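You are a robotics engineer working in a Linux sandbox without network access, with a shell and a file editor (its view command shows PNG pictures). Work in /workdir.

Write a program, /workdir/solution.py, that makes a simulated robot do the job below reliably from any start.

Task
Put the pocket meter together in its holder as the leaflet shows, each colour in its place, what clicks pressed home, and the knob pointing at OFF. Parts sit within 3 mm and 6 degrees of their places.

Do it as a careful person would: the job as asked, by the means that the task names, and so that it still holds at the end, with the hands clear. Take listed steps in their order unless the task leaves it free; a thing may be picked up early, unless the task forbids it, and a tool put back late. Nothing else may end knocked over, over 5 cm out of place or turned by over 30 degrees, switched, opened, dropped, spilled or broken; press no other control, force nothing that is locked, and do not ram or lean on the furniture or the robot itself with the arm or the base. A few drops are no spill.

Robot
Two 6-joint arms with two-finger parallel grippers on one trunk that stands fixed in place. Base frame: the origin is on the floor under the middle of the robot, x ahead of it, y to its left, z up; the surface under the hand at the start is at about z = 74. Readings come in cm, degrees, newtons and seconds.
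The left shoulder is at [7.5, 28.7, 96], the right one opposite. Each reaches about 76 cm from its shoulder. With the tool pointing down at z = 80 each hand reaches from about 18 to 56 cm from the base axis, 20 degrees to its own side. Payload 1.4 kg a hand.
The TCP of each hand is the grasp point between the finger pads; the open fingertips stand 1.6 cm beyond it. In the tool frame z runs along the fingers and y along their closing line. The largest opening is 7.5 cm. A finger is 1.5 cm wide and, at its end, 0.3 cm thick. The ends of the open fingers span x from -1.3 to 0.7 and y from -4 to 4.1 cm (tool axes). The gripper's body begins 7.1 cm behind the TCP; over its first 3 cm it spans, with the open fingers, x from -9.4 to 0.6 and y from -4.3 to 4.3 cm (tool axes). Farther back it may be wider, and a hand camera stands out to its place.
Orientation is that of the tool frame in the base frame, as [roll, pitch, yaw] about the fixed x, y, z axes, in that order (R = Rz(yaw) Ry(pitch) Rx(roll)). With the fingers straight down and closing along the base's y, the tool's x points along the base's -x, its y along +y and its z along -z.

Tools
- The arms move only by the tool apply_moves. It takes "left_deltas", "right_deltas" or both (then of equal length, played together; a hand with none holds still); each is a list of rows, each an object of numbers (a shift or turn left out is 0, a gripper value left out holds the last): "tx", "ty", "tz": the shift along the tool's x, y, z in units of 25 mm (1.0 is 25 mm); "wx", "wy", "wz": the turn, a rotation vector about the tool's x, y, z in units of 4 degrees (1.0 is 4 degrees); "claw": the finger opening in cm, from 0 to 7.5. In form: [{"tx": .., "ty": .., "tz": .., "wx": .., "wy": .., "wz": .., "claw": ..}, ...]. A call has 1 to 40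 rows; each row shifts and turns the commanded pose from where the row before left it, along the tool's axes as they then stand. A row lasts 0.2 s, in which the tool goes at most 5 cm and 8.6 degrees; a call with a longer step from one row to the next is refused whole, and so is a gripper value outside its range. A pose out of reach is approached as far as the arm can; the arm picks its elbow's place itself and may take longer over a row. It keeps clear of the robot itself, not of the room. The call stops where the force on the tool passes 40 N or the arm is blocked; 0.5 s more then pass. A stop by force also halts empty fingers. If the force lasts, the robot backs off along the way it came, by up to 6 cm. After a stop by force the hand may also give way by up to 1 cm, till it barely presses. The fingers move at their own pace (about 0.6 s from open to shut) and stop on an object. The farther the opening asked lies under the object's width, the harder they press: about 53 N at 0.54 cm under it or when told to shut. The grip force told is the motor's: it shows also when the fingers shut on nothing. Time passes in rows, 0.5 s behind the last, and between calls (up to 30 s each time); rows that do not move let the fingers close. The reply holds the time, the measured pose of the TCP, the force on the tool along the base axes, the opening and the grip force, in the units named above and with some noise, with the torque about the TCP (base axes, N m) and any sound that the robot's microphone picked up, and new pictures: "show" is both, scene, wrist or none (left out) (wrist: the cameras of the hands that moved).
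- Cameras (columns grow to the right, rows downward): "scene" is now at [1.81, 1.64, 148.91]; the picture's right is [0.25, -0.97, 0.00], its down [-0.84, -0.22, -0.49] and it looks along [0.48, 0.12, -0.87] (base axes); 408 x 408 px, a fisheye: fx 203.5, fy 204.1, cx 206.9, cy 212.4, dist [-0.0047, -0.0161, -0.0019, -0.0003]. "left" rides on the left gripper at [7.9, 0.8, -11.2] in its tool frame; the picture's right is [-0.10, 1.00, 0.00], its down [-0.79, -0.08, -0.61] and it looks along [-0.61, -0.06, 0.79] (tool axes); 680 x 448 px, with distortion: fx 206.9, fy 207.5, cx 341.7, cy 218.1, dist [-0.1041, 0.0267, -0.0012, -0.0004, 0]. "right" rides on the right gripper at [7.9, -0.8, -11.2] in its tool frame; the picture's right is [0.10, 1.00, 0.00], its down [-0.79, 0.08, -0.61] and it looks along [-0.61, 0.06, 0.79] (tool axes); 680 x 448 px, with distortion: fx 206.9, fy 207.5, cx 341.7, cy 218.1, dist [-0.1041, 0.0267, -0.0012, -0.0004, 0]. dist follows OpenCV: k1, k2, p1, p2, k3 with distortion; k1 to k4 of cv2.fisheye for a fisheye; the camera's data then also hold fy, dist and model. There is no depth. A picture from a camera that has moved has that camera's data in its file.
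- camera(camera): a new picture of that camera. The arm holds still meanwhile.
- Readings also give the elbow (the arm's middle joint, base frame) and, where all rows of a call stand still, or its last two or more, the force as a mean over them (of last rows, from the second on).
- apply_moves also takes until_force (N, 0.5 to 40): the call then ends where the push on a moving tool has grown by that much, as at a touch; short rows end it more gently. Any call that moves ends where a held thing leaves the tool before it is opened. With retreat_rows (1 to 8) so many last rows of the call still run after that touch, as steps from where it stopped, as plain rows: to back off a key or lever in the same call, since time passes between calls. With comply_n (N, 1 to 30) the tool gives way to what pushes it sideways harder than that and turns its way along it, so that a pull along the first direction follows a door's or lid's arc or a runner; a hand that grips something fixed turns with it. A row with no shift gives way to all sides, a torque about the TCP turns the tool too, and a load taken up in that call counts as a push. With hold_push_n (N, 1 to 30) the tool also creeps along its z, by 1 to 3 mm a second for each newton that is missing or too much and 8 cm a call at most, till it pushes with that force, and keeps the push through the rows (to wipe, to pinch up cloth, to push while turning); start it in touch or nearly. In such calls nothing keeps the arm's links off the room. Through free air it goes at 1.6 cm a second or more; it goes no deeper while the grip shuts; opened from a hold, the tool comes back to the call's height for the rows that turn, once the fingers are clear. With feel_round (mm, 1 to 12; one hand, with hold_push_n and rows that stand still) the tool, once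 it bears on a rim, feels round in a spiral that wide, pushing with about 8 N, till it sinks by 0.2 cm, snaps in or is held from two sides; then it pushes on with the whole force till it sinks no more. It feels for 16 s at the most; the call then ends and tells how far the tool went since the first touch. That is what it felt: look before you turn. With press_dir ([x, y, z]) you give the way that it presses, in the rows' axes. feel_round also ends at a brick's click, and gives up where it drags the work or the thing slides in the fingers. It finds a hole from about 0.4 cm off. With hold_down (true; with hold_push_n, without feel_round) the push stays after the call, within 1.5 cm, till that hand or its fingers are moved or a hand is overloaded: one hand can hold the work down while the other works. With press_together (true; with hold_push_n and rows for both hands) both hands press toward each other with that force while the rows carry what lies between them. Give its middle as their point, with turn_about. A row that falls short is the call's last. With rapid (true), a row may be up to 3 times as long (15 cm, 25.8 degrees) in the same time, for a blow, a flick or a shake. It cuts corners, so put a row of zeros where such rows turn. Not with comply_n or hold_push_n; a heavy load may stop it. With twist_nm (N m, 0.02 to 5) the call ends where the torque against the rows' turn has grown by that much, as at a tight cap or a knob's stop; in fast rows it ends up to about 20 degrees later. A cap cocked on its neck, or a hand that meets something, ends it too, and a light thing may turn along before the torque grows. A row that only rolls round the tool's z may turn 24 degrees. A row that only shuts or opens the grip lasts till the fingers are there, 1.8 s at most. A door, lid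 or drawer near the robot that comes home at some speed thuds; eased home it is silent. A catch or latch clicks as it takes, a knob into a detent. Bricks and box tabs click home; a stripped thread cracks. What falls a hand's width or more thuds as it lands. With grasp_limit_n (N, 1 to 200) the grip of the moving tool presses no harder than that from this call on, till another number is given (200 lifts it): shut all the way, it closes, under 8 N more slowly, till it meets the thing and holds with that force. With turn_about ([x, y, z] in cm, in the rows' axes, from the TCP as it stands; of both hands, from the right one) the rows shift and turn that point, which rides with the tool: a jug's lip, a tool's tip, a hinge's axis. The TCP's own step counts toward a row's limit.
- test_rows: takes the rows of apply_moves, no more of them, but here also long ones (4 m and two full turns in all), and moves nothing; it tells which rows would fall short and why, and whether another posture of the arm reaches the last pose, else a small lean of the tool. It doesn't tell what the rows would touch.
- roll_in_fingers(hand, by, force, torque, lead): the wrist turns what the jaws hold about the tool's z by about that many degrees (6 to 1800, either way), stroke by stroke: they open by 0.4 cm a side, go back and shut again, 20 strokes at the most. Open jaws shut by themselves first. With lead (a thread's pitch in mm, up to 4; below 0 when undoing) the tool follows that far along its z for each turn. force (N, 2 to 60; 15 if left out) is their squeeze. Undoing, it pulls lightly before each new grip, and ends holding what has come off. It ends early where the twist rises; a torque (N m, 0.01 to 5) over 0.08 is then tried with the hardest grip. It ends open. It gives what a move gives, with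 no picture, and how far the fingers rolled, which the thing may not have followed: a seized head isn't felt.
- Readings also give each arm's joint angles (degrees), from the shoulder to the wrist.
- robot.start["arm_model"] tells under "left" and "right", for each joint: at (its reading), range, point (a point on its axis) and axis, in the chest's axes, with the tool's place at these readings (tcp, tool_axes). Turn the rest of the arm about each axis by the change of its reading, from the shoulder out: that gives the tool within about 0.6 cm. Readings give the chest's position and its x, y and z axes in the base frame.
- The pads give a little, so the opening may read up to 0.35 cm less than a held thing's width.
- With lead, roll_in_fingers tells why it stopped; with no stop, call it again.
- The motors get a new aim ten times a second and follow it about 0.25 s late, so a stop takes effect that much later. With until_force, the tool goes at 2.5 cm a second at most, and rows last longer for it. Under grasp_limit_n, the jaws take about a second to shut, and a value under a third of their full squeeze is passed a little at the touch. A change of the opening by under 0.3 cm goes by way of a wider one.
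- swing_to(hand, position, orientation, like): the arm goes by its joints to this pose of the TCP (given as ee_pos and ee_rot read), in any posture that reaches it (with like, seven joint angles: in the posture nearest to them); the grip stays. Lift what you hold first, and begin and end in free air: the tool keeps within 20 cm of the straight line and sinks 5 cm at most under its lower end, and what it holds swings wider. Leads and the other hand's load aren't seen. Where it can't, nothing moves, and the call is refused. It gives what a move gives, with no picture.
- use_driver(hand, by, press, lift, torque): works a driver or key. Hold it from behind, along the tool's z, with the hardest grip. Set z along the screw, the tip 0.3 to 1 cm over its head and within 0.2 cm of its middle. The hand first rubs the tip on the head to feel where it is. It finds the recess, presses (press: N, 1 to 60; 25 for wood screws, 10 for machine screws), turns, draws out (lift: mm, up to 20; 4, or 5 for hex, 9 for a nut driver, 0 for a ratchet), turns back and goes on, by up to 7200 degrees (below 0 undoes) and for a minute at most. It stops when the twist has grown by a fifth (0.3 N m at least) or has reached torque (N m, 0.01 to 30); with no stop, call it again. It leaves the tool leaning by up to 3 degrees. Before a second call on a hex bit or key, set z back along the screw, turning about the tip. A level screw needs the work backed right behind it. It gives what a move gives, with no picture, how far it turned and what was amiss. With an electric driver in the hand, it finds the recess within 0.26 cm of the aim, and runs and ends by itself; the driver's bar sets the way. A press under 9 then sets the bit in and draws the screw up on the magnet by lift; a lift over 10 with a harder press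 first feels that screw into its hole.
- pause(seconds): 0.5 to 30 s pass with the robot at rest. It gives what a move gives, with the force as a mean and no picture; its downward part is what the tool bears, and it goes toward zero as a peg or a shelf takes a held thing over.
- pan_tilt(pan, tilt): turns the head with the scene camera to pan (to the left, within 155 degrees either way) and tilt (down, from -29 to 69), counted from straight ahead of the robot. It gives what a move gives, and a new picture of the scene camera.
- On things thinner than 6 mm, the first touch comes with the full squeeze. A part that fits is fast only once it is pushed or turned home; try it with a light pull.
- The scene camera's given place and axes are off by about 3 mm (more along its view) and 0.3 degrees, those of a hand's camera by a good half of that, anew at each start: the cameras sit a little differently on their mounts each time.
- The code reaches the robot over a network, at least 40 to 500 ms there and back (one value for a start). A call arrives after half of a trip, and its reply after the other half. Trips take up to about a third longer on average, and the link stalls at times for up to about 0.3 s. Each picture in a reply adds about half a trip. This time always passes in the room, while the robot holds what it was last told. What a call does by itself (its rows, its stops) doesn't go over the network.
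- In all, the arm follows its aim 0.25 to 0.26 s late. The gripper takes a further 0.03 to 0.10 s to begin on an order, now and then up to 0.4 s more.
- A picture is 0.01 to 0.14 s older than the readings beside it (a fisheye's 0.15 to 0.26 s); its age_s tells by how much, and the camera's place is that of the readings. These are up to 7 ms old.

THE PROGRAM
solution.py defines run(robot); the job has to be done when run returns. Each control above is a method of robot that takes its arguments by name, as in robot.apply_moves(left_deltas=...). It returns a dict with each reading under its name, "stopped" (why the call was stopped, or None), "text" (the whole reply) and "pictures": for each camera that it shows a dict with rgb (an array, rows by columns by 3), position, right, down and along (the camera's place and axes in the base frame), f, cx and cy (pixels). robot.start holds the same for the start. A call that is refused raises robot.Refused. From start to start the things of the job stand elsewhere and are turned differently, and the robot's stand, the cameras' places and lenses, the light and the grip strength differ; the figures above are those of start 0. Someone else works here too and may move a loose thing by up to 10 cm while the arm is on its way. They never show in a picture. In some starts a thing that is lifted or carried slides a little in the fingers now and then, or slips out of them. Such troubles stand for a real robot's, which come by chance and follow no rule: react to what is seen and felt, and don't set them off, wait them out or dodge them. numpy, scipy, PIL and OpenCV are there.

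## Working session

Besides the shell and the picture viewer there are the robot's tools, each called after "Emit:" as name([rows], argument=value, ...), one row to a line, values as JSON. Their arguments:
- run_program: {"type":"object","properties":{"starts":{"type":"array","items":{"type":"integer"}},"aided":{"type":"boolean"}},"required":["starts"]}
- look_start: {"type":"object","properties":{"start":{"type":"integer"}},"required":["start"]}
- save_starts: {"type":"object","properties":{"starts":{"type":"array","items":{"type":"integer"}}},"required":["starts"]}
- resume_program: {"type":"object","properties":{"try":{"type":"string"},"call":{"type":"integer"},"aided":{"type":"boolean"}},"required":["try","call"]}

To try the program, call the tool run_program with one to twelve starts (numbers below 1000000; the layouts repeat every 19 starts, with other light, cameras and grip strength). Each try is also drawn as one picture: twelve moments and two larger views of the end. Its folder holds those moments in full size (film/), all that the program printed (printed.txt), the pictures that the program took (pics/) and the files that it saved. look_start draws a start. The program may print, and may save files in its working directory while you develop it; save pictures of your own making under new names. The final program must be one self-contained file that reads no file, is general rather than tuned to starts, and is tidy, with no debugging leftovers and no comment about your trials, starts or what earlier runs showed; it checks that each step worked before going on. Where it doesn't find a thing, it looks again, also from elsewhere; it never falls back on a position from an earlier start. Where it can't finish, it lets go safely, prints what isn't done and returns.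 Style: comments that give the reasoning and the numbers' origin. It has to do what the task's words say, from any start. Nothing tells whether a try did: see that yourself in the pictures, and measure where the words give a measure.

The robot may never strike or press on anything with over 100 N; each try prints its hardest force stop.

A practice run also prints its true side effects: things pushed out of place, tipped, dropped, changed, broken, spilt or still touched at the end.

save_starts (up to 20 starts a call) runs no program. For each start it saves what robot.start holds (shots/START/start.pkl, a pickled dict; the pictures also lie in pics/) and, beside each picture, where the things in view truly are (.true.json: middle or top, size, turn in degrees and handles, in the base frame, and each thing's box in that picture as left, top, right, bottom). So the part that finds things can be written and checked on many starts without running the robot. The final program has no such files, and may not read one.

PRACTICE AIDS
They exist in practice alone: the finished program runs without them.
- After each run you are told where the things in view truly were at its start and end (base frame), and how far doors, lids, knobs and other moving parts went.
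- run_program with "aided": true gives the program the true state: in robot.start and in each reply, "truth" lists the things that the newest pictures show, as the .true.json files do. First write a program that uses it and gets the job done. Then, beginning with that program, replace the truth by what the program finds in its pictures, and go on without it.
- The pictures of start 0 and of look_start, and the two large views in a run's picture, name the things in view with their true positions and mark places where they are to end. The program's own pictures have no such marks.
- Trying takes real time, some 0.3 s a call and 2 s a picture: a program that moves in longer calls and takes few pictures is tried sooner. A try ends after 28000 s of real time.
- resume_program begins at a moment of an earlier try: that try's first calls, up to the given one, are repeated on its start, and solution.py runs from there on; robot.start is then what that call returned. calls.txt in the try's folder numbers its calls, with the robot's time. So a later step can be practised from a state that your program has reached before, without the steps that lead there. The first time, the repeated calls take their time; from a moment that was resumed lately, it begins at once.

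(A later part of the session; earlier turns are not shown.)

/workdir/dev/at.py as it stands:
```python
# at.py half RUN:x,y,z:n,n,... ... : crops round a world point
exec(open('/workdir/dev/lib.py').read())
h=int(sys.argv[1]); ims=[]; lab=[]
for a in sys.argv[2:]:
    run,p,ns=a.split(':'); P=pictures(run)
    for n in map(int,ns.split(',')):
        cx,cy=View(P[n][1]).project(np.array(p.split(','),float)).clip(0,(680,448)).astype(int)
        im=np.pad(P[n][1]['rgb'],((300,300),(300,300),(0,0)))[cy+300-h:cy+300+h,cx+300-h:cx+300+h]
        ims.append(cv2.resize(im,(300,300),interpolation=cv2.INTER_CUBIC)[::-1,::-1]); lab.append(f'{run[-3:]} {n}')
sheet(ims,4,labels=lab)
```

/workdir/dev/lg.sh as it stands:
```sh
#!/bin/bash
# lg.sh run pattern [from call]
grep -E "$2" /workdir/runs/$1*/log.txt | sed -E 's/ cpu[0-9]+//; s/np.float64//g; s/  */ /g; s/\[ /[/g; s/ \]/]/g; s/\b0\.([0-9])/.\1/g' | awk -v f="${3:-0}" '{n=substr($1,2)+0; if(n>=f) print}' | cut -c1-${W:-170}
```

```bash
cd /workdir && sed -n 1,330p src/h_job.py
```

```text
# ---------------------------------------------------------------- the job

GRIP_FORCE = 25
HOVER = 1.2                 # fingertips that have come down to this height over their grip touch nothing yet
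GAP = 0.7                   # degrees of shoulder, about 5 mm, left to go while a part is lined up
LEVEL = 3                   # degrees of slope that a seated part may show
# Where to aim beside the seat, try by try, in the tool's axes: the camera is least sure along x.
SEEKING = ((0, 0), (0, 0), (0.09, 0), (-0.09, 0), (0, 0.07), (0, -0.07))


class Job:
    def __init__(self, robot):
        self.robot, self.bench = robot, Bench()
        self.arms = self.left, self.right = Arm(robot, 'left'), Arm(robot, 'right')
        self.active = self.plan = None

    # ---- getting about

    @staticmethod
    def parked(arm):
        """Out at the arm's own side, clear of the other arm and of the scene camera's view."""
        return hand((24, 48 * arm.sign, 98), 45 * arm.sign)

    def travel(self, arm, T, **options):
        """Up, across, and to a stop above T. After a move that went wrong, the robot finds the way
        across by itself, higher by the 5 cm that it may sink."""
        over = aloft(T, arm.bodies())
        if arm.astray:
            with contextlib.suppress(Interrupted):
                arm.through([raised(aloft(arm.place(), arm.bodies()), 5)])
            arm.swing(next((raised(over, by) for by in (5, 3) if arm.room(raised(over, by)) > 0), over))
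        up = aloft(arm.place(), arm.bodies())
        arm.through([up] * int(norm(gap(up, arm.place())) > 0.3) + [over], **options)

    def use(self, arm):
        if self.active not in (arm, None):
            self.travel(self.active, self.parked(self.active))
        self.active = arm
        return arm

    def view_from(self, arm, point, distance, yaws=None, leans=(10, 15, 20, 25, 30, 35, 5, 0, -5)):
        """Looks at a point on the table, or as nearly at it as the arm reaches."""
        towards = np.r_[(point - shoulder(arm.sign))[:2], 0]
        yaws = yaws or [0.5 * np.degrees(np.arctan2(towards[1], towards[0]))]
        for back, yaw, lean in itertools.product(range(0, 30, 4), yaws, leans):
            T = hand(point - back * towards / norm(towards), yaw, lean) @ pose((0, 0, -distance))
            if arm.room(T) > 8 and self.bench.clearance(apply(T, HAND_POINTS)) > 3:
                with contextlib.suppress(Interrupted, self.robot.Refused):      # wherever the hand gets to, it sees something
                    self.travel(self.use(arm), T, claw=7.5)
                return self.bench.look(self.active)
        return None

    # ---- finding things

    def survey(self):
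        bench = self.bench
        for arm in self.arms:
            arm.swing(self.parked(arm))
        for pan, tilt in ((12, 60), (12, 48), (-10, 60), (35, 60)):
            if bench.furnish(View(self.robot.pan_tilt(pan=pan, tilt=tilt)['pictures']['scene'])):
                break
        if not all(name in bench.things for name in FURNITURE):
            raise Failure('the holder or a parts board is nowhere to be seen')
        for arm, support, names in ((self.left, 'tray', ON_TRAY), (self.right, 'mat', ON_MAT)):
            middle = apply(bench[support].T, (0, 0, 1))
            # The first picture shows the holder too, and so teaches the arm where it truly is.
            self.view_from(arm, (middle + bench['holder'].T[:3, 3]) / 2, 20)
            for shift in (0, -6, 6):
                view = self.view_from(arm, middle + (shift, 0, 0), 15)
                for name in names:
                    if view and bench.trust(name) < 1.15:
                        bench.find(view, name, middle, 12.5 if support == 'mat' else 8)
                if min(bench.trust(name) for name in names) >= 1.15:
                    break

    def search(self, name):
        """Looks for a part from above its last place, and then from above all the others."""
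        bench = self.bench
        home = bench['tray' if name in ON_TRAY else 'mat'].T
        spots = [bench[name].T[:3, 3] * (1, 1, 0) + (0, 0, TABLE + 1)] if name in bench.things else []
        spots += [apply(home, (x, 0, 1)) for x in (0, -7, 7)] + [apply(bench['holder'].T, (x, 0, 1)) for x in (0, -14)]
        for spot in spots:
            view = self.view_from(self.left if spot[1] > 4 else self.right, spot, 13)
            if bench.trust(name) or view and (bench.recall(view, name) or bench.find(view, name, spot, 12)):
                return
        raise Failure('it is nowhere to be seen')

    # ---- taking a part

    def pick(self, name):
        """Takes a part up, and sets the plan for it."""
        bench, shunned = self.bench, []
        for _ in range(7):
            if not bench.trust(name):
                self.search(name)
            plan = self.plan = make_plan(bench, self.arms, name, shunned)
            planned = {thing.name: thing.T for thing in bench.loose()}
            log('PLAN', name, plan.final, plan.info)  #DBG
            arm = self.use(plan.arm)
            self.travel(arm, bench[name].T @ plan.H, claw=plan.opening)
            with contextlib.suppress(self.robot.Refused):
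                arm.swing(arm.place())
            if self.reach_for(name, plan, planned) and self.grasp(name, plan):
                return
            if self.undisturbed(name, planned):
                shunned.append(plan.grip[:2])
        raise Failure('it could not be gripped')

    def undisturbed(self, name, planned):
        """Whether the part and its neighbours still lie as they did for the plan."""
        bench = self.bench
        if not bench.trust(name):
            return False
        near = [thing for thing in bench.loose() if norm(gap(thing.T, bench[name].T)[:2]) < 6]
        return all(thing.name in planned and norm(gap(thing.T, planned[thing.name]) * (1, 1, 1, 0.05, 0.05, 0.05)) < 0.5
                   for thing in near)

    def reach_for(self, name, plan, planned):
        """Brings the open fingers down round the part."""
        bench, arm = self.bench, plan.arm
        for height, pace in ((HOVER, 2.0), (0, 0.6)):
            if not (bench.look(arm) and self.undisturbed(name, planned)):
                return False
            arm.through([pose(height * plan.source.T[:3, 2]) @ bench[name].T @ plan.H], pace)
        T = bench[name].T @ plan.H
        log('  down', gap(arm.place(), T))  #DBG
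        if gap(arm.place(), T)[2] > 0.4:        # a finger has landed on something
            return False
        arm.trim(T, np.eye(4), 0.1, 30 if name in ROUND else 2, rise=0.08)
        log('  trimmed', gap(arm.place(), T))  #DBG
        return True

    def grasp(self, name, plan):
        """Shuts the fingers, and measures the part in them while it still lies."""
        bench, arm, part = self.bench, plan.arm, PARTS[name]
        arm.snapped = False     # a part that has entered its seat may click as the fingers set it square
        arm.claw(0, grasp_limit_n=GRIP_FORCE)
        log('  shut', arm.width, plan.width, arm.reply[arm.side + '_grip_force'])  #DBG
        lying = bench[name].T
        if not plan.width - 0.3 < arm.width < plan.width + 0.2:
            arm.claw(plan.opening)
            return False
        H = plan.H
        if len(part.widths) > 4:        # a round grip leaves the part's turn as it is
            H = flat(*part.point, yaw_of(inv(lying) @ arm.place() @ inv(H))) @ inv(pose(part.point)) @ H
        # The pads centre the part and set it square; it keeps its place along them.
        slip = gap(inv(arm.place()) @ lying @ H, np.eye(4)) * (1, 0, 1, 0, 1, 0)
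        arm.held, arm.grip = bench.things.pop(name), nudge(np.eye(4), slip) @ inv(H)
        view = bench.look(arm)
        if view:
            before = arm.grip  #DBG
            along = 0.03 if name in FUSES else 0.06     # seen from its end, a fuse hardly shows its place along the pads
            arm.grip = bench.fit_load(view, arm, (along, 0.02, 0.03, 0.5, 1, 2 if name == 'board' else 0.5)).T
            log('  grip', 'slip', slip, 'fit', gap(arm.grip, before), 'dz', gap(arm.load(), lying))  #DBG
        if not plan.entered:
            arm.through([pose(1.5 * plan.source.T[:3, 2]) @ arm.place()], 0.6)
        return True

    # ---- putting it down

    def watch_load(self, plan, push=0):
        """Looks at the seat, and whether the part still lies in the fingers as it did. Gives its pose."""
        bench, arm = self.bench, plan.arm
        if arm.width < 0.25:        # half of what the thinnest part reads
            raise Dropped('the fingers are empty')
        if arm.width < plan.width - 0.3:
            plan.width = arm.width
            plan.set_aside(bench)
            raise Interrupted('the part has turned in the fingers')
        view = bench.look(arm, push)
        if not view:
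            return raised(arm.load(), 0.025 * push)
        # Weight and push slide a part up or down. Only a big one in free air shows its distance and
        # tilt as well; given that freedom, a small or half hidden one would fit in many a wrong pose.
        along, tilt = (0.02, 1) if push else (0.15, 6) if arm.held.shape.radius > 1.8 else (0.04, 1.5)
        steady = bench.fit_load(view, arm, (0.02, 0.01, 0.01, 0.2, 0.3, 0.5))
        slid = bench.fit_load(view, arm, (along, 0.02, 0.4, 0.5, tilt, 3))
        log('  load', steady.score, gap(steady.T, arm.grip), slid.score, gap(slid.T, arm.grip), 'SLID' * (slid.score > max(1.2 * steady.score, 0.45)))  #DBG
        arm.grip = (slid if slid.score > max(1.2 * steady.score, 0.45) else steady).T
        return view.T @ inv(arm.mount) @ arm.grip

    def goal(self, name, plan):
        part = PARTS[name]
        return self.bench[part.base].T @ part.seat @ plan.spin if plan.final else plan.goal

    def within_reach(self, name, plan):
        """Whether the arm still gets to the goal; a part that has turned in the fingers may forbid it."""
        return plan.arm.room(self.goal(name, plan) @ inv(plan.arm.grip)) > -2

    def line_up(self, name, plan, offset):
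        """Brings the load to where a turn of the shoulder alone takes it into the mouth of its seat.
        The seats forgive about 1 mm; the demands ease as the tries go on."""
        arm = plan.arm
        for slack in np.linspace(1, 2, 6) * (1 if plan.final else 2):
            if not self.within_reach(name, plan):
                return False
            heading = 30 if name in ROUND else np.degrees(0.04 * slack / arm.held.shape.radius)
            mouth = pose(offset) @ raised(self.goal(name, plan), plan.target.entry)
            turns, shifts = arm.turns_to(mouth, arm.grip, heading)
            if abs(turns[LIFT] - GAP - 0.1) > 0.5 or np.abs(turns[PITCH:]).max() > 1.5:
                ready = arm.place(arm.joints(mouth @ inv(arm.grip)) - GAP * ONLY_LIFT)
                arm.through([ready], 2.0)
                short = gap(arm.place(), ready)[2]
                log('  ready', gap(arm.place(), ready)[:3], 'LANDED' * int(short > 0.9))  #DBG
                if short > 0.9:     # more than friction makes: the load has strayed and landed on a neighbour
                    arm.through([raised(arm.place(), 0.6), raised(ready, short + 0.4)], 1.0)
            elif turns[ROLL] or shifts[PITCH:].max() > 0.05 * slack:
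                arm.trim(mouth, arm.grip, 0.035 * slack, heading)
            else:
                return True
            self.watch_load(plan)
        return arm.turns_to(mouth, arm.grip, 30)[1][PITCH:].max() < 0.2

    def insert(self, name, plan, offset):
        """One try at the seat; tells whether the part went in."""
        arm, part = plan.arm, PARTS[name]
        if not self.line_up(name, plan, offset):
            return False
        goal, arm.snapped = pose(offset) @ self.goal(name, plan), False
        home = arm.sink(goal, plan.target.entry, 3 if plan.final else 1)
        log('  in', gap(arm.load(), goal), arm.reply[arm.side + '_contact_force'], arm.width, arm.snapped)  #DBG
        if not plan.final:
            return gap(arm.load(), goal)[2] < 0.35 + 0.15 * arm.held.shape.radius
        if gap(arm.load(), goal)[2] > part.brim:
            return False
        return self.press_home(name, plan, home) if part.catch else self.height(name, plan, 3) < 0.17

    def height(self, name, plan, push):
        """How high the load stands over its seat under a push; the camera sees past the arm's bending."""
        seen, goal = self.watch_load(plan, push), self.goal(name, plan)
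        log('  height', gap(seen, goal)[2])  #DBG
        return min(gap(seen, goal)[2], gap(plan.arm.load(), goal)[2] + 0.12 + 0.025 * push)

    def shoves(self, name, plan):
        """Forces (down, along the meter) that free a part from a snag. The battery is rocked off a rib.
        A fuse that was seen with one end up on its stop is held down and slid towards the other end."""
        if name == 'battery':
            return [(3, 6), (17, 1), (3, -6), (17, -1)]
        x, _, z = (inv(self.bench[PARTS[name].base].T) @ plan.source.T)[:3, 0]
        if name in FUSES and plan.entered and tilt_of(plan.source.T) > LEVEL:
            return [(down, -np.sign(x * z) * along) for force in (7, 10, 13) for down, along in ((8, force), (17, 1))]
        return []

    def press_home(self, name, plan, about):
        """Presses harder and harder till a click is heard. Gives up only if the part is on the rim or
        has slid out of its seat: a pull on one that is inside would lift what it sits on."""
        arm, part = plan.arm, PARTS[name]
        if arm.snapped:
            return True
        axis = self.bench[part.base].T[:3, 0]
        for down, along in [(7, 0), (12, 0), (17, 0)] + self.shoves(name, plan) + [(22, 0)]:
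            if arm.snapped or down > part.catch:
                break
            if abs(along) > 1:
                arm.ease()
            arm.press(about, down * DOWN + along * axis)
            log(f'  press{down}', gap(arm.load(), self.goal(name, plan)), arm.reply[arm.side + '_contact_force'], arm.width, arm.snapped)  #DBG
            # These forces bend the hand aside by up to a centimetre; any more, and the part has gone along.
            if not arm.snapped and norm(gap(arm.load(), self.goal(name, plan))[:2]) > 1.0 + 0.05 * abs(along):
                arm.ease()
                return False
            if down == 7 and not (arm.snapped or plan.entered) and self.height(name, plan, down) > part.mouth:
                return False
        arm.ease()
        return True

    def put(self, name, plan):
        """Takes the held part to its goal and leaves it there. Tells whether it got there."""
        arm = plan.arm
        if plan.entered:
            home = arm.joints(raised(arm.place(), gap(self.goal(name, plan), arm.load())[2]))
            if self.press_home(name, plan, home) or not self.withdraw(name, plan):
                self.release(name, plan)
                return True
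            plan.entered = False
        self.travel(arm, self.goal(name, plan) @ inv(arm.grip))
        self.watch_load(plan)
        for x, y in SEEKING:
            if not self.within_reach(name, plan):
                break
            tool = arm.place()
            if self.insert(name, plan, (x * tool[:3, 0] + y * tool[:3, 1]) * (1, 1, 0)) or not self.withdraw(name, plan):
                self.release(name, plan)
                return True
        return False

    def withdraw(self, name, plan):
        """Lifts the load off its seat for a new try. If what it sits on comes along, the load
        was in after all: then both go back down, and the answer is no."""
        arm, base, before = plan.arm, PARTS[name].base, self.goal(name, plan)
        lay = self.bench[base].T
        arm.through([raised(arm.place(), max(0, before[2, 3] + plan.target.entry + 0.7 - arm.load()[2, 3]))], 1.0)
        self.watch_load(plan)
        if gap(self.goal(name, plan), before)[2] < 0.25:
            return True
        log('CAME ALONG', name, gap(self.goal(name, plan), before))  #DBG
        back = nudge(arm.load(), gap(before, self.goal(name, plan)) * (1, 1, 1, 0, 0, 0))
        arm.press(arm.sink(back, 0, 3), 7 * DOWN)
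        arm.ease()
        self.bench[base].T = lay
        self.watch_load(plan)
        return False

    def let_go(self, arm):
        """Enters the load as lying where the hand has it."""
        thing, thing.T = arm.held, arm.load()
        arm.held, self.bench.things[thing.name] = None, thing
        thing.spread = np.diag(np.square(LYING))
        return thing

    def release(self, name, plan):
        """Opens as far as the neighbours allow, draws back, and looks whether the part sits."""
        bench, arm, part = self.bench, plan.arm, PARTS[name]
        H = inv(plan.target.T) @ pose(gap(self.goal(name, plan), arm.load())[:3]) @ arm.place()
        spare = next((s for s in (1.0, 0.7, 0.45) if plan.target.squeeze(H, plan.width + s) <= 3), 0.3)
        thing = self.let_go(arm)
        thing.T, thing.seated, thing.clicked = self.goal(name, plan), plan.final, arm.snapped
        if plan.final:
            thing.spread = np.diag(np.square((0.06, 0.06, 0.06, 0.5, 0.5, 1e-3 if name in ROUND else 1.5)))
        if plan.final and part.base == 'board':     # it has a millimetre of play, and a press drags it
            bench['board'].spread = bench['board'].spread + np.diag(np.square((0.05, 0.03, 0, 0, 0, 0.2)))
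        arm.claw(plan.width + spare)
        arm.through([raised(arm.place(), 1.5), raised(arm.place(), 3.5)], 1.0)
        view = bench.look(arm)
        sure = arm.snapped or not part.catch
        if plan.final and name in FUSES and not sure:
            self.check_fuse(name)
        elif plan.final and view:
```

```bash
cd /workdir && sed -n 330,600p src/h_job.py
```

```text
        elif plan.final and view:
            self.check_seat(view, name, sure)
        # No click: a finger may have been in the way, so it gets one more press with the freest grip.
        # Not every click is heard, though; once it has been pressed while it lay level, the picture decides.
        if not (sure or plan.entered and tilt_of(plan.source.T) <= LEVEL):
            bench[name].seated = False

    def check_seat(self, view, name, sure=True):
        """Counts a part as loose if a picture shows it better off its seat, or not at all. It has to
        show that clearly where touch said otherwise, and by 3 mm; after a click by twice that."""
        thing, seat = self.bench[name], seat_of(self.bench, name)
        home = self.bench.fit_near_hand(view, name, seat, (0.04, 0.04, 0.04, 0.3, 0.3, 1))
        seen = self.bench.fit_near_hand(view, name, thing.T, (0.1, 0.1, 0.3, 4, 4, 4))
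        log('SEAT', name, self.active.snapped, home.score, home.points, gap(home.T, seat), seen.score, gap(seen.T, seat))  #DBG
        far, better = (0.6, 0.1) if thing.clicked else (0.3, 0.1) if sure else (0.2, 0.04)
        if apart(seen, seat) > far and seen.score > max(home.score + better, 0.4):
            log('NOT SEATED', name)  #DBG
            thing.T, thing.spread, thing.seated = seen.T, np.diag(np.square(LEANING)), False
        elif home.points > 25 and home.score < (0.15 if thing.clicked else 0.25):
            log('NOT SEATED, missing', name)  #DBG
            thing.seated, thing.missed = False, True

    def check_fuse(self, name):
        """Looks at a fuse from the side. With one end up on its stop it slopes by 7.5 degrees, which
        doesn't show from its end, where the camera is while the fingers hold it."""
        bench = self.bench
        yaws = [yaw_of(bench['board'].T) + s * self.active.sign * turn for turn in (90, 75, 60, 45) for s in SIDES]
        view = self.view_from(self.active, bench[name].T[:3, 3], 6, yaws, (30, 20, 10, 0))
        thing, seat = bench[name], seat_of(bench, name)
        thing.T, thing.seated = seat, False
        if view:
            for _ in range(3):
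                seen = bench.fit_near_hand(view, name, thing.T, (0.15, 0.02, 0.15, 0.01, 6, 0.5))
                thing.T, thing.spread, thing.missed = seen.T, seen.spread, seen.score < 0.4
            thing.seated = not thing.missed and tilt_of(thing.T) <= LEVEL and gap(thing.T, seat)[2] < 0.18
            log('SIDE', name, seen.points, seen.score, gap(thing.T, seat)[[0, 2, 4]], thing.seated)  #DBG

    # ---- the whole

    def fit(self, name):
        """Gets a part home, and starts anew from wherever it is when that goes wrong."""
        for _ in range(12):
            if self.bench.seated(name):
                return
            try:
                if not self.active.held:
                    self.restore(PARTS[name].base)
                    self.pick(name)
                if not self.put(name, self.plan):
                    log('BACK', name)  #DBG
                    self.plan.set_aside(self.bench)
            except (Interrupted, self.robot.Refused) as trouble:
                log('INTERRUPTED', name, trouble)  #DBG
                if self.active.held and isinstance(trouble, Dropped):
                    self.let_go(self.active).missed = True
                elif self.active.held:
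                    self.plan.setbacks += 1
                    if self.plan.setbacks == 2:     # something is in the way
                        self.plan.set_aside(self.bench)
        if not self.bench.seated(name):
            raise Failure('it would not go home')

    def restore(self, name):
        """Seats a part anew that has been knocked out of place, unless the rotor covers its handle."""
        bench = self.bench
        if unseated(bench, name) and not (name == 'board' and bench.seated('rotor')):
            log('RESTORE', name, gap(bench[name].T, seat_of(bench, name)))  #DBG
            riders = [other for other, part in PARTS.items()
                      if part.base == name and other in bench.things and (bench.seated(other) or entered(bench, other))]
            bench[name].seated = False
            self.fit(name)
            for other in riders:
                bench[other].T = seat_of(bench, other)

    def inspect(self):
        """A last look from above at the front shell and at what sits on it, the knob's arrow included."""
        bench = self.bench
        view = self.view_from(self.active, bench['front shell'].T[:3, 3], 8)
        for name, part in PARTS.items():
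            if view and 'front shell' in (name, part.base):
                self.check_seat(view, name)

    def retire(self):
        """Sets down what is still held, where it was taken, and takes the hands away."""
        arm = self.active
        with contextlib.suppress(Interrupted, self.robot.Refused):
            if arm and arm.held:
                self.travel(arm, self.plan.origin @ inv(arm.grip))
                arm.through([self.plan.origin @ inv(arm.grip)], 0.6, until_force=8)
        with contextlib.suppress(Interrupted, self.robot.Refused):
            if arm and arm.held:
                arm.claw(arm.width + 0.6)
                self.let_go(arm)
            self.use(None)


def run(robot):
    job = Job(robot)
    step = 'looking round'
    try:
        job.survey()
        for step in PARTS:
            job.fit(step)
        job.inspect()
        for step in PARTS:
            if PARTS[step].base == 'front shell':
                job.fit(step)
    except (Failure, Interrupted, robot.Refused) as trouble:
        print(f'Stopped at {step}: {trouble}.')
    job.retire()
    missing = [name for name in PARTS if not job.bench.seated(name)]
    silent = [name for name in PARTS if PARTS[name].catch and name not in missing and not job.bench[name].clicked]
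    if silent:
        print('Pressed and seen in place, but with no click heard: ' + ', '.join(silent) + '.')
    print('Not in place: ' + ', '.join(missing) + '.' if missing else 'The meter is together, with the knob at OFF.')
```

```bash
cd /workdir && W=190 dev/lg.sh 047_start371 'knob' 150 | head -60; ls runs/047_start371/pics | tail -30 | tr '\n' ' '; grep -n "def knob" -A16 src/c_models.py
```

```text
[163 363s] look right doubt 3.98 score .81 off [.06 .09 .14 .33 -.2 .2] {'knob': (.02, 150)}
[163 363s] toppled knob .02 []
[163 363s] tipped knob .02 .02 .07 [0. -.07 -0.] [52.53 -15.86 75.88]
[163 363s] review knob .02 .02 [0. 0. 0. -.5 .37 180.]
[163 363s] toppled knob .29 [(.4, 32), (.41, 31), (.3, 34), (.43, 37), (.36, 39), (.39, 29), (.3, 24), (.31, 34), (.34, 35), (.37, 29)]
[163 363s] tipped knob .43 .41 30.43 [14.31 26.85 0.] [44.69 -9.69 75.83]
[163 363s] find knob merit .45 score .41 152 [44.2 -9.43 74.89] -63.45 30.43 [[.45, .21], [.45, .24], [.45, .27], [.45, .23], [.44, .24]]
[311 662s] SNAP knob call 311
[314 674s] recall knob .01 135 [0. 0. 0. 0. 0. 0.]
[314 674s] toppled knob .34 [(.34, 21), (.4, 27), (.32, 20), (.33, 33), (.4, 33), (.34, 28), (.33, 36), (.35, 21), (.41, 30), (.41, 25)]
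[314 674s] tipped knob .34 .38 28.27 [18.24 21.61 0.] [44.89 -9.37 75.87]
[314 674s] find knob merit .65 score .34 139 [44.95 -9.45 74.78] 96.6 .0 [[.65, .34], [.64, .34], [.63, .33], [.62, .31], [.61, .25]]
[316 679s] recall knob .02 140 [0. 0. 0. 0. 0. 0.]
[316 679s] toppled knob .36 [(.32, 23), (.29, 24), (.33, 26), (.45, 32), (.39, 21), (.36, 28), (.35, 33), (.31, 31), (.42, 22), (.34, 29)]
[316 679s] tipped knob .36 .43 29.71 [8.32 28.52 -0.] [44.88 -9.38 75.83]
[316 679s] find knob merit .65 score .33 143 [44.93 -9.41 74.78] 105.68 .0 [[.66, .33], [.65, .37], [.64, .34], [.64, .34], [.63, .31]]
[318 684s] recall knob .02 132 [0. 0. 0. 0. 0. 0.]
[318 684s] toppled knob .39 [(.48, 23), (.51, 34), (.31, 27), (.49, 35), (.42, 24), (.51, 34), (.51, 40), (.6, 42), (.52, 33), (.47, 26)]
[318 684s] tipped knob .6 .54 30.96 [14.56 27.32 0.] [44.83 -9.41 75.82]
[318 684s] find knob merit .57 score .54 136 [44.34 -9.15 74.88] -65.16 30.96 [[.57, .35], [.57, .38], [.57, .39], [.56, .33], [.56, .32]]
[318 684s] PLAN knob False ('right', (1.1), 'yaw', 25, 17, 'lean', 16, 1.0, (0, 0, 0), array([53. , -19.6, 74.9]))
[321 693s] look right doubt 3.77 score .87 off [.14 .1 .08 -.02 -.4 -.19] {'knob': (.41, 184)}
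[321 693s] toppled knob .39 [(.31, 32), (.36, 20), (.37, 17), (.4, 27), (.31, 33), (.3, 26), (.34, 29), (.29, 34), (.39, 24), (.28, 18)]
[321 693s] tipped knob .39 .4 31.27 [13.14 28.38 -0.] [44.96 -9.37 75.82]
[321 693s] review knob .41 .4 [.06 .01 -0. 2.67 .77 8.52]
[323 698s] look right doubt 2.7 score .87 off [.07 -.07 .04 -.01 -.05 -.05] {'knob': (.31, 180)}
[323 698s] toppled knob .35 [(.36, 43), (.4, 39), (.38, 31), (.41, 38), (.39, 38), (.32, 33), (.31, 33), (.39, 27), (.27, 32), (.24, 18)]
[323 698s] tipped knob .35 .38 31.15 [14.65 27.48 0.] [44.85 -9.4 75.83]
[323 698s] review knob .31 .38 [-.03 0. .01 6.67 -2.13 13.55]
[323 698s] toppled knob .23 [(.38, 32), (.36, 41), (.37, 39), (.31, 35), (.4, 38), (.27, 30), (.31, 41), (.21, 22), (.37, 27), (.37, 30)]
[323 698s] tipped knob .4 .36 34.44 [1.54 34.41 0.] [44.84 -9.42 75.88]
[323 698s] find knob merit .48 score .36 177 [44.23 -9.39 74.98] 107.94 34.44 [[.48, .23], [.47, .22], [.44, .13], [.42, .16], [.41, .2]]
[336 730s] look right doubt 1.55 score .89 off [-.01 -.01 -.02 -.07 .01 -.05] {'knob': (.25, 174)}
[336 730s] toppled knob .23 [(.38, 28), (.41, 19), (.43, 16), (.32, 24), (.49, 37), (.44, 17), (.29, 31), (.44, 33), (.39, 16), (.3, 22)]
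[336 730s] tipped knob .49 .25 30.62 [-16.54 25.77 -0.] [53.38 -19.64 76.51]
[336 730s] review knob .25 .46 [-.12 .26 .41 6.65 36.37 12.2]
[336 730s] toppled knob .3 [(.45, 23), (.35, 34), (.41, 22), (.41, 16), (.41, 17), (.37, 21), (.35, 24), (.34, 25), (.37, 20), (.34, 30)]
[336 730s] tipped knob .45 .32 67.33 [20.14 64.24 0.] [54.21 -19.53 76.27]
[336 730s] find knob merit .61 score .45 164 [53.45 -19.43 75.6] -52.18 22.85 [[.61, .31], [.6, .31], [.59, .31], [.55, .3], [.52, .29]]
[338 739s] recall knob .36 138 [.18 .17 0. .05 .07 .37]
[338 739s] toppled knob .34 [(.45, 33), (.46, 27), (.51, 31), (.55, 39), (.49, 21), (.5, 41), (.44, 26), (.51, 30), (.4, 23), (.45, 25)]
[338 739s] tipped knob .55 .38 26.75 [12.89 -23.44 -0.] [53.17 -19.61 76.5]
[338 739s] find knob merit .57 score .52 123 [52.82 -19.69 75.36] -59.85 38.62 [[.58, .36], [.57, .39], [.57, .38], [.57, .34], [.56, .36]]
341_left.json 341_left.png 344_left.json 344_left.png 346_left.json 346_left.png 350_left.json 350_left.png 357_left.json 357_left.png 360_right.json 360_right.png 362_right.json 362_right.png 364_right.json 364_right.png 367_right.json 367_right.png 370_right.json 370_right.png 374_right.json 374_right.png 377_right.json 377_right.png 379_right.json 379_right.png 383_right.json 383_right.png 386_right.json 386_right.png 130:def knob_shape():
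131-    """The arrow points along x."""
132-    top = 2.18
133-    return Shape([round_(0, 0, [(0.55, 0), (0.75, 0.12), (0.75, 0.68)], PURPLE), disc(0, 0, 2.88, 0.68, 1.08, PURPLE),
134-                  bevelled(-1.4, 1.4, -0.45, 0.45, 0.9, top, 0.17, PURPLE),
135-                  Solid([(x, y, z) for x, y in ((1.31, 0), (0.29, 0.29), (0.29, -0.29)) for z in (top, top + FILM)], WHITE)])
136-
137-
138-# A shut finger's sections at tip, knee and root, in the tool's frame: z, x from, x to, y from, y to.
139-FINGER = np.array([(1.5, -0.62, 0.59, 0.0, 0.27), (-1.14, -2.9, 0.57, 0.06, 0.75), (-5.99, -5.49, 0.53, 0.37, 2.81)])
140-
141-
142-def finger_shape(side):
143-    return Shape([Solid([(x, side * y, z) for z, x0, x1, y0, y1 in pair for x in (x0, x1) for y in (y0, y1)], BLACK)
144-                  for pair in (FINGER[:2], FINGER[1:])])
145-
146-
```

```bash
cd /workdir && export OMP_NUM_THREADS=1 OPENBLAS_NUM_THREADS=1 && python dev/at.py 45 047_start371:44.9,-9.4,75.8:314,316,318,321,323 047_start371:53.2,-19.6,76:336,338 && echo ok
```

```text
ok
```

View /tmp/a.png

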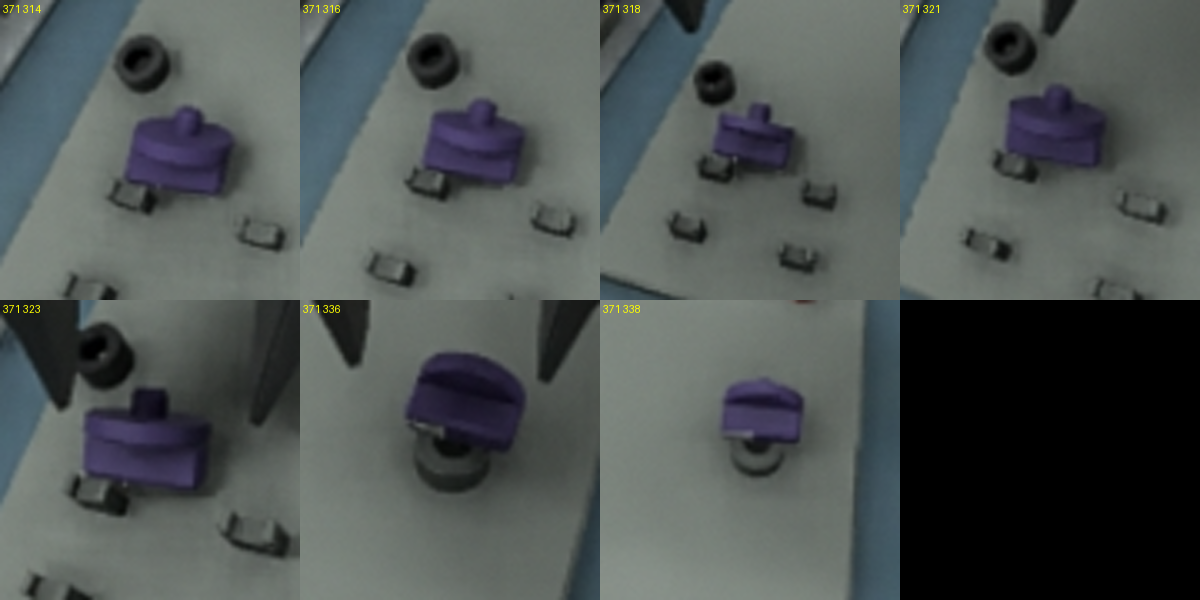

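```bash
cd /workdir && cat dev/replay.py | head -60; cat dev/mk.sh; sed -n 1,30p dev/t_disp2.py; sed -n 1,30p dev/t_berth.py; ls -la /tmp/looks_*335* ; nproc
```

```text
# replay.py RUN : runs the present sources on the recorded replies; saves what each look saw
exec(open('/workdir/dev/lib.py').read())
import copy
run=sys.argv[1]; cs=calls(run); P=pictures(run); d=glob.glob(f'/workdir/runs/{run}*')[0]
class Fake:
    Refused=ValueError
    def __init__(s):
        s.start=cs[0][3]; s.n=0; s.t=0
        for c in ('left','right','scene'): s.start['pictures'][c]=loadpic(f'{d}/pics/000_{c}.png')
    def __getattr__(s,name):
        def call(**kw):
            s.n+=1; n,nm,k,r=cs[s.n]; assert nm==name and n<int(os.environ.get('UPTO',9999)),(n,nm,name)
            if n in P: r['pictures']={P[n][0]:P[n][1]}
            return r
        return call
REC=Fake(); out={}
def log(*a):
    t=' '.join(str(round(x,2) if isinstance(x,float) else x) for x in a)
    if len(sys.argv)>2 and re.search(sys.argv[2],t) and REC.n>=int((sys.argv+[0])[3]): print(REC.n,re.sub(' +',' ',t).replace('0.','.')[:170])
look=Bench.look
def mylook(self,arm,push=0):
    v=look(self,arm,push)
    if v: out[REC.n]=dict(side=arm.side,motors=arm.motors,angles=arm.angles,push=push,errors=arm.errors,T=v.T,rgb=v.rgb.clip(0,255).astype(np.uint8),pic={k:x for k,x in P[REC.n][1].items() if k!='rgb'},mount=arm.mount,width=arm.width,held=arm.held and arm.held.name,grip=arm.grip,things={k:(t.T,t.seated) for k,t in self.things.items()})
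    return v
Bench.look=mylook
bias={m[1]:np.array(m[2].split(),float) for m in re.finditer(r'BIAS (.*?) \[(.*?)\]',open(d+'/log.txt').read())} if os.path.exists(d+'/log.txt') else {}
ins=Job.insert
Job.insert=lambda job,name,plan,offset: ins(job,name,plan,bias.pop(name) if plan.final and name in bias else offset)
try:
    job=Job(REC); job.survey()
    if os.environ.get('FLIP'): t=job.bench['battery']; t.T=t.T@pose((0,0,1.68),(0,180,0))
    for name in PARTS: job.fit(name)
except Exception as e: print(repr(e))
pickle.dump(out,open(f'/tmp/looks_{run}.pkl','wb')); print(run,len(out))
#!/bin/bash
# mk.sh extra.py : development build
cd /workdir; cat src/[a-z]_*.py dev/harness.py "$@" > solution.py; python -m py_compile solution.py && wc -l solution.py
exec(open('/workdir/dev/lib.py').read())
D=pickle.load(open('/tmp/disp.pkl','rb')); log=lambda *a: None
def setup(l):
    v=View({**l['pic'],'rgb':l['rgb']}); v.T=l['T']; v.riders=[(s,inv(l['mount'])@T) for s,T in hand_bodies(l['width'])]
    b=Bench(); b.things={k:Thing(k,T) for k,(T,sd) in l['things'].items() if k!='display'}
    for k in b.things: b[k].seated=l['things'][k][1]
    return v,b
def model(side,top=PALE_GREEN,traced=True): return Shape([slab(0, 0, 2.4, 4.4, 0, 1.16, side,traced), slab(0, 0, 2.26, 4.3, 1.16, 1.39, top)])
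if __name__=='__main__':
  S=[(setup(l),T,st,dist) for st,n,dist,T,l in D]
  for tag,g,m in eval(sys.argv[1]):
    SHAPES['display']=m; rng=np.random.default_rng(0); R=[]
    for (v,b),T,st,dist in S:
      for k in range(2):
        t=Thing('display',nudge(T,rng.normal(size=6)*(.15,.15,0,0,0,4)),LYING); t.gains=np.array(g); adjust(v,[t],b.but(),rounds=((6,4),(3,2)))
        e=gap(t.T,T); away=(T[:3,3]-v.T[:3,3])[:2]; away/=norm(away)
        f=Thing('display',nudge(T,np.array([0,0,0,0,0,50]) if k else np.r_[apply(T,(1,1,0))-T[:3,3],0,0,0]),LYING); f.gains=np.array(g); adjust(v,[f],b.but(),rounds=((3,2),))
        R.append((st%19 in(2,11),dist<16,t.score,norm(e[:2]),e[:2]@away,abs(e[5]),f.score,t.points))
    R=np.array(R); print(tag)
    for lean,near in itertools.product((0,1),(0,1)):
        r=R[(R[:,0]==lean)&(R[:,1]==near)]; print('   lean',lean,'near',near,len(r),'score %.2f min %.2f | err %.2f max %.2f away %.2f yaw %.1f max %.1f | false %.2f max %.2f pts %d'%(r[:,2].mean(),r[:,2].min(),r[:,3].mean(),r[:,3].max(),r[:,4].mean(),r[:,5].mean(),r[:,5].max(),r[:,6].mean(),r[:,6].max(),r[:,7].mean()))
exec(open('/workdir/dev/lib.py').read())
def state(p):
    n,things,arms,active=pickle.load(open(p,'rb')); b=Bench(); b.things={}
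    for k,d in things.items(): t=Thing(k,d['T']); t.__dict__.update(d); b.things[k]=t
    A=[]
    for d in arms: a=Arm.__new__(Arm); a.__dict__.update(d); A.append(a)
    return b,A
if __name__=='__main__':
  for p in sorted(glob.glob('/workdir/runs/040*/state_battery.pkl')):
    b,A=state(p); print([( (inv(b['tray'].T)@b[n].T)[:3,3].round(1), round(yaw_of(inv(b['tray'].T)@b[n].T))) for n in ON_TRAY])
  import time
  b,A=state('/workdir/runs/040_start289/state_front_shell.pkl'); n='front shell'
  for m,r in (((.7,6.244,3.247),(-9.15,0,1.5)),((.8,6.39,2.82),(-5.4,-1.1,1.3)),((.8,6.2,2.6),(3,0,0)),((.8,6.1,2.6),(3,0,0)),((0.5,2,5),(-10,0,5))):
    b[n].T=b['holder'].T@pose(m,r)@pose(-SHAPES[n].middle); t0=time.time()
    try: p=make_plan(b,A,n); print(p.final,p.info,p.total,time.time()-t0)
    except Failure as e: print(e,time.time()-t0)
-rw-r--r-- 1 agent agent 77927493 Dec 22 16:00 /tmp/looks_043_start335.pkl
2
```

```bash
cd /workdir && export OMP_NUM_THREADS=1 OPENBLAS_NUM_THREADS=1 && grep -n "def hunt" -A48 src/d_vision.py; W=170 dev/lg.sh 043_start335 'find knob' | head
```

```text
252:def hunt(view, known, shape, turns, centre, reach):
253-    """Looks within reach of a point for spots that the shape, turned in one of the given ways,
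254-    explains better than the known bodies do. Gives (merit, pose), best first; the pose is only
255-    known up to a shift along the line of sight."""
256-    eye = view.T[:3, 3]
257-    distance = norm(centre - eye)
258-    cell = max(0.8 * distance / view.focal[0], shape.radius / 22)
259-    half = int((shape.radius + shape.size[2] * 0.5) / cell) + 3
260-    span = int(reach / cell)
261-    steps = cell * np.arange(-span - half, span + half + 1)
262-    grid = centre + np.stack(np.meshgrid(steps, steps, [0], indexing='ij'), -1)[:, :, 0]
263-    rays = (grid - eye) / np.linalg.norm(grid - eye, axis=-1, keepdims=True)
264-    pixels = view.project(grid)
265-    depth, expected, _ = cast(known + view.riding(), eye, rays.reshape(-1, 3))
266-    depth = depth.reshape(grid.shape[:2])
267-    usable = view.shows(pixels) & (depth > 0.6 * np.linalg.norm(grid - eye, axis=-1))
268-    if shape.size[2] < 10:      # only tall things show against the unknown room
269-        usable &= np.isfinite(depth)
270-    seen, expected = view.sample(view.rgb, pixels), np.nan_to_num(expected, nan=128).reshape(grid.shape)
271-    if shape.radius < 4:
272-        # Shade and glare are what a small thing's surroundings have in common; hidden spots vote both ways.
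273-        light = np.where(usable[..., None], 100 * seen / (expected + 1), 100 + 50 * (-1) ** np.arange(len(grid))[:, None])
274-        seen = seen * 100 / cv2.medianBlur(light.clip(55, 160).astype(np.uint8), 4 * half + 1)
275-    channels = CHANNELS.T * (TINTED if shape is SHAPES['display'] else DAMPED)
276-    seen = seen @ channels
277-    unexplained = np.linalg.norm(seen - expected @ channels, axis=-1)
278-    palette = np.unique([s.colour * shade for s in shape.solids for shade in (1, 0.6)], axis=0) @ channels
279-    apart = np.linalg.norm(seen - palette[:, None, None], axis=-1)
280-    gains = ((unexplained - apart) / (unexplained + apart + 6) * usable).astype(np.float32)     # 6: the grain
281-    promise = cv2.blur(np.maximum(gains.max(0), 0), (max(2, int(shape.size[:2].min() / cell)),) * 2)
282-
283-    # The shape looks about the same all over a tile that is a third of the distance wide.
284-    found = []
285-    tiles = np.array_split(np.arange(half, half + 2 * span + 1), int(6 * reach / distance) + 1)
286-    for rows, columns in ((r, c) for r in tiles for c in tiles):
287-        if promise[np.ix_(rows, columns)].max() < 0.12:
288-            continue
289-        i, j = rows[len(rows) // 2], columns[len(columns) // 2]
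290-        window = np.s_[rows[0] - half:rows[-1] + half + 1, columns[0] - half:columns[-1] + half + 1]
291-        patch = rays[i - half:i + half + 1, j - half:j + half + 1]
292-        for turn in turns:
293-            colours = cast([(shape, pose(grid[i, j]) @ turn @ pose(-shape.middle))], eye, patch.reshape(-1, 3))[1]
294-            inside = np.isfinite(colours[:, 0]).reshape(patch.shape[:2]).astype(np.float32)
295-            nearest = np.linalg.norm(np.nan_to_num(colours) @ channels - palette[:, None], axis=-1).argmin(0)
296-            masks = {k: inside * (nearest == k).reshape(inside.shape) for k in np.unique(nearest[inside.ravel() > 0])}
297-            # Each colour should gain where the shape has it, and lose just outside the outline.
298-            outside = 1 - cv2.dilate(inside, np.ones((3, 3)))
299-            rims = {k: cv2.blur(mask, (7, 7)) * outside for k, mask in masks.items()}
300-            rim_size = max(sum(rim.sum() for rim in rims.values()), 1)
[12 28s] find knob merit .77 score .92 134 [39.31 -7.09 74.8] 124.73 .05 [[.77, .92], [.72, .73], [.67, .91], [.65, .64], [.64, .9]]
[205 386s] find knob merit .83 score .51 203 [34.63 -1.14 75.06] -140.21 28.58 [[.87, .27], [.86, .28], [.84, .33], [.83, .25], [.83, .34]]
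[207 392s] find knob merit .75 score .54 166 [35.39 -1.65 74.77] -113.89 45.89 [[.75, .22], [.74, .22], [.74, .23], [.74, .21], [.73, .23]]
[217 416s] find knob merit .76 score .31 163 [34.25 -2.3 74.81] -46.09 29.12 [[.76, .2], [.74, .18], [.7, .18], [.69, .25], [.69, .14]]
[299 564s] find knob merit .82 score .54 112 [34.75 -1.05 74.97] 34.71 41.45 [[.82, .38], [.81, .35], [.76, .34], [.74, .33], [.73, .34]]
[302 574s] find knob merit .59 score .42 157 [33.92 -2.58 74.93] 82.66 26.73 [[.6, .23], [.59, .24], [.55, .2], [.55, .25], [.53, .26]]
[304 583s] find knob merit .8 score .37 146 [34.43 -1.76 74.8] 46.52 .01 [[.8, .39], [.8, .39], [.78, .37], [.75, .32], [.74, .3]]
[306 588s] find knob merit .72 score .48 109 [34.85 -1.56 74.88] 53.33 24.84 [[.72, .31], [.72, .33], [.66, .33], [.66, .3], [.65, .33]]
[308 593s] find knob merit .68 score .5 161 [34.91 -1.83 74.85] 5.99 27.66 [[.68, .42], [.68, .38], [.61, .39], [.61, .35], [.61, .42]]
[310 599s] find knob merit .76 score .34 146 [34.58 -1.81 74.8] 40.63 .02 [[.76, .34], [.76, .31], [.75, .27], [.73, .32], [.73, .29]]
```

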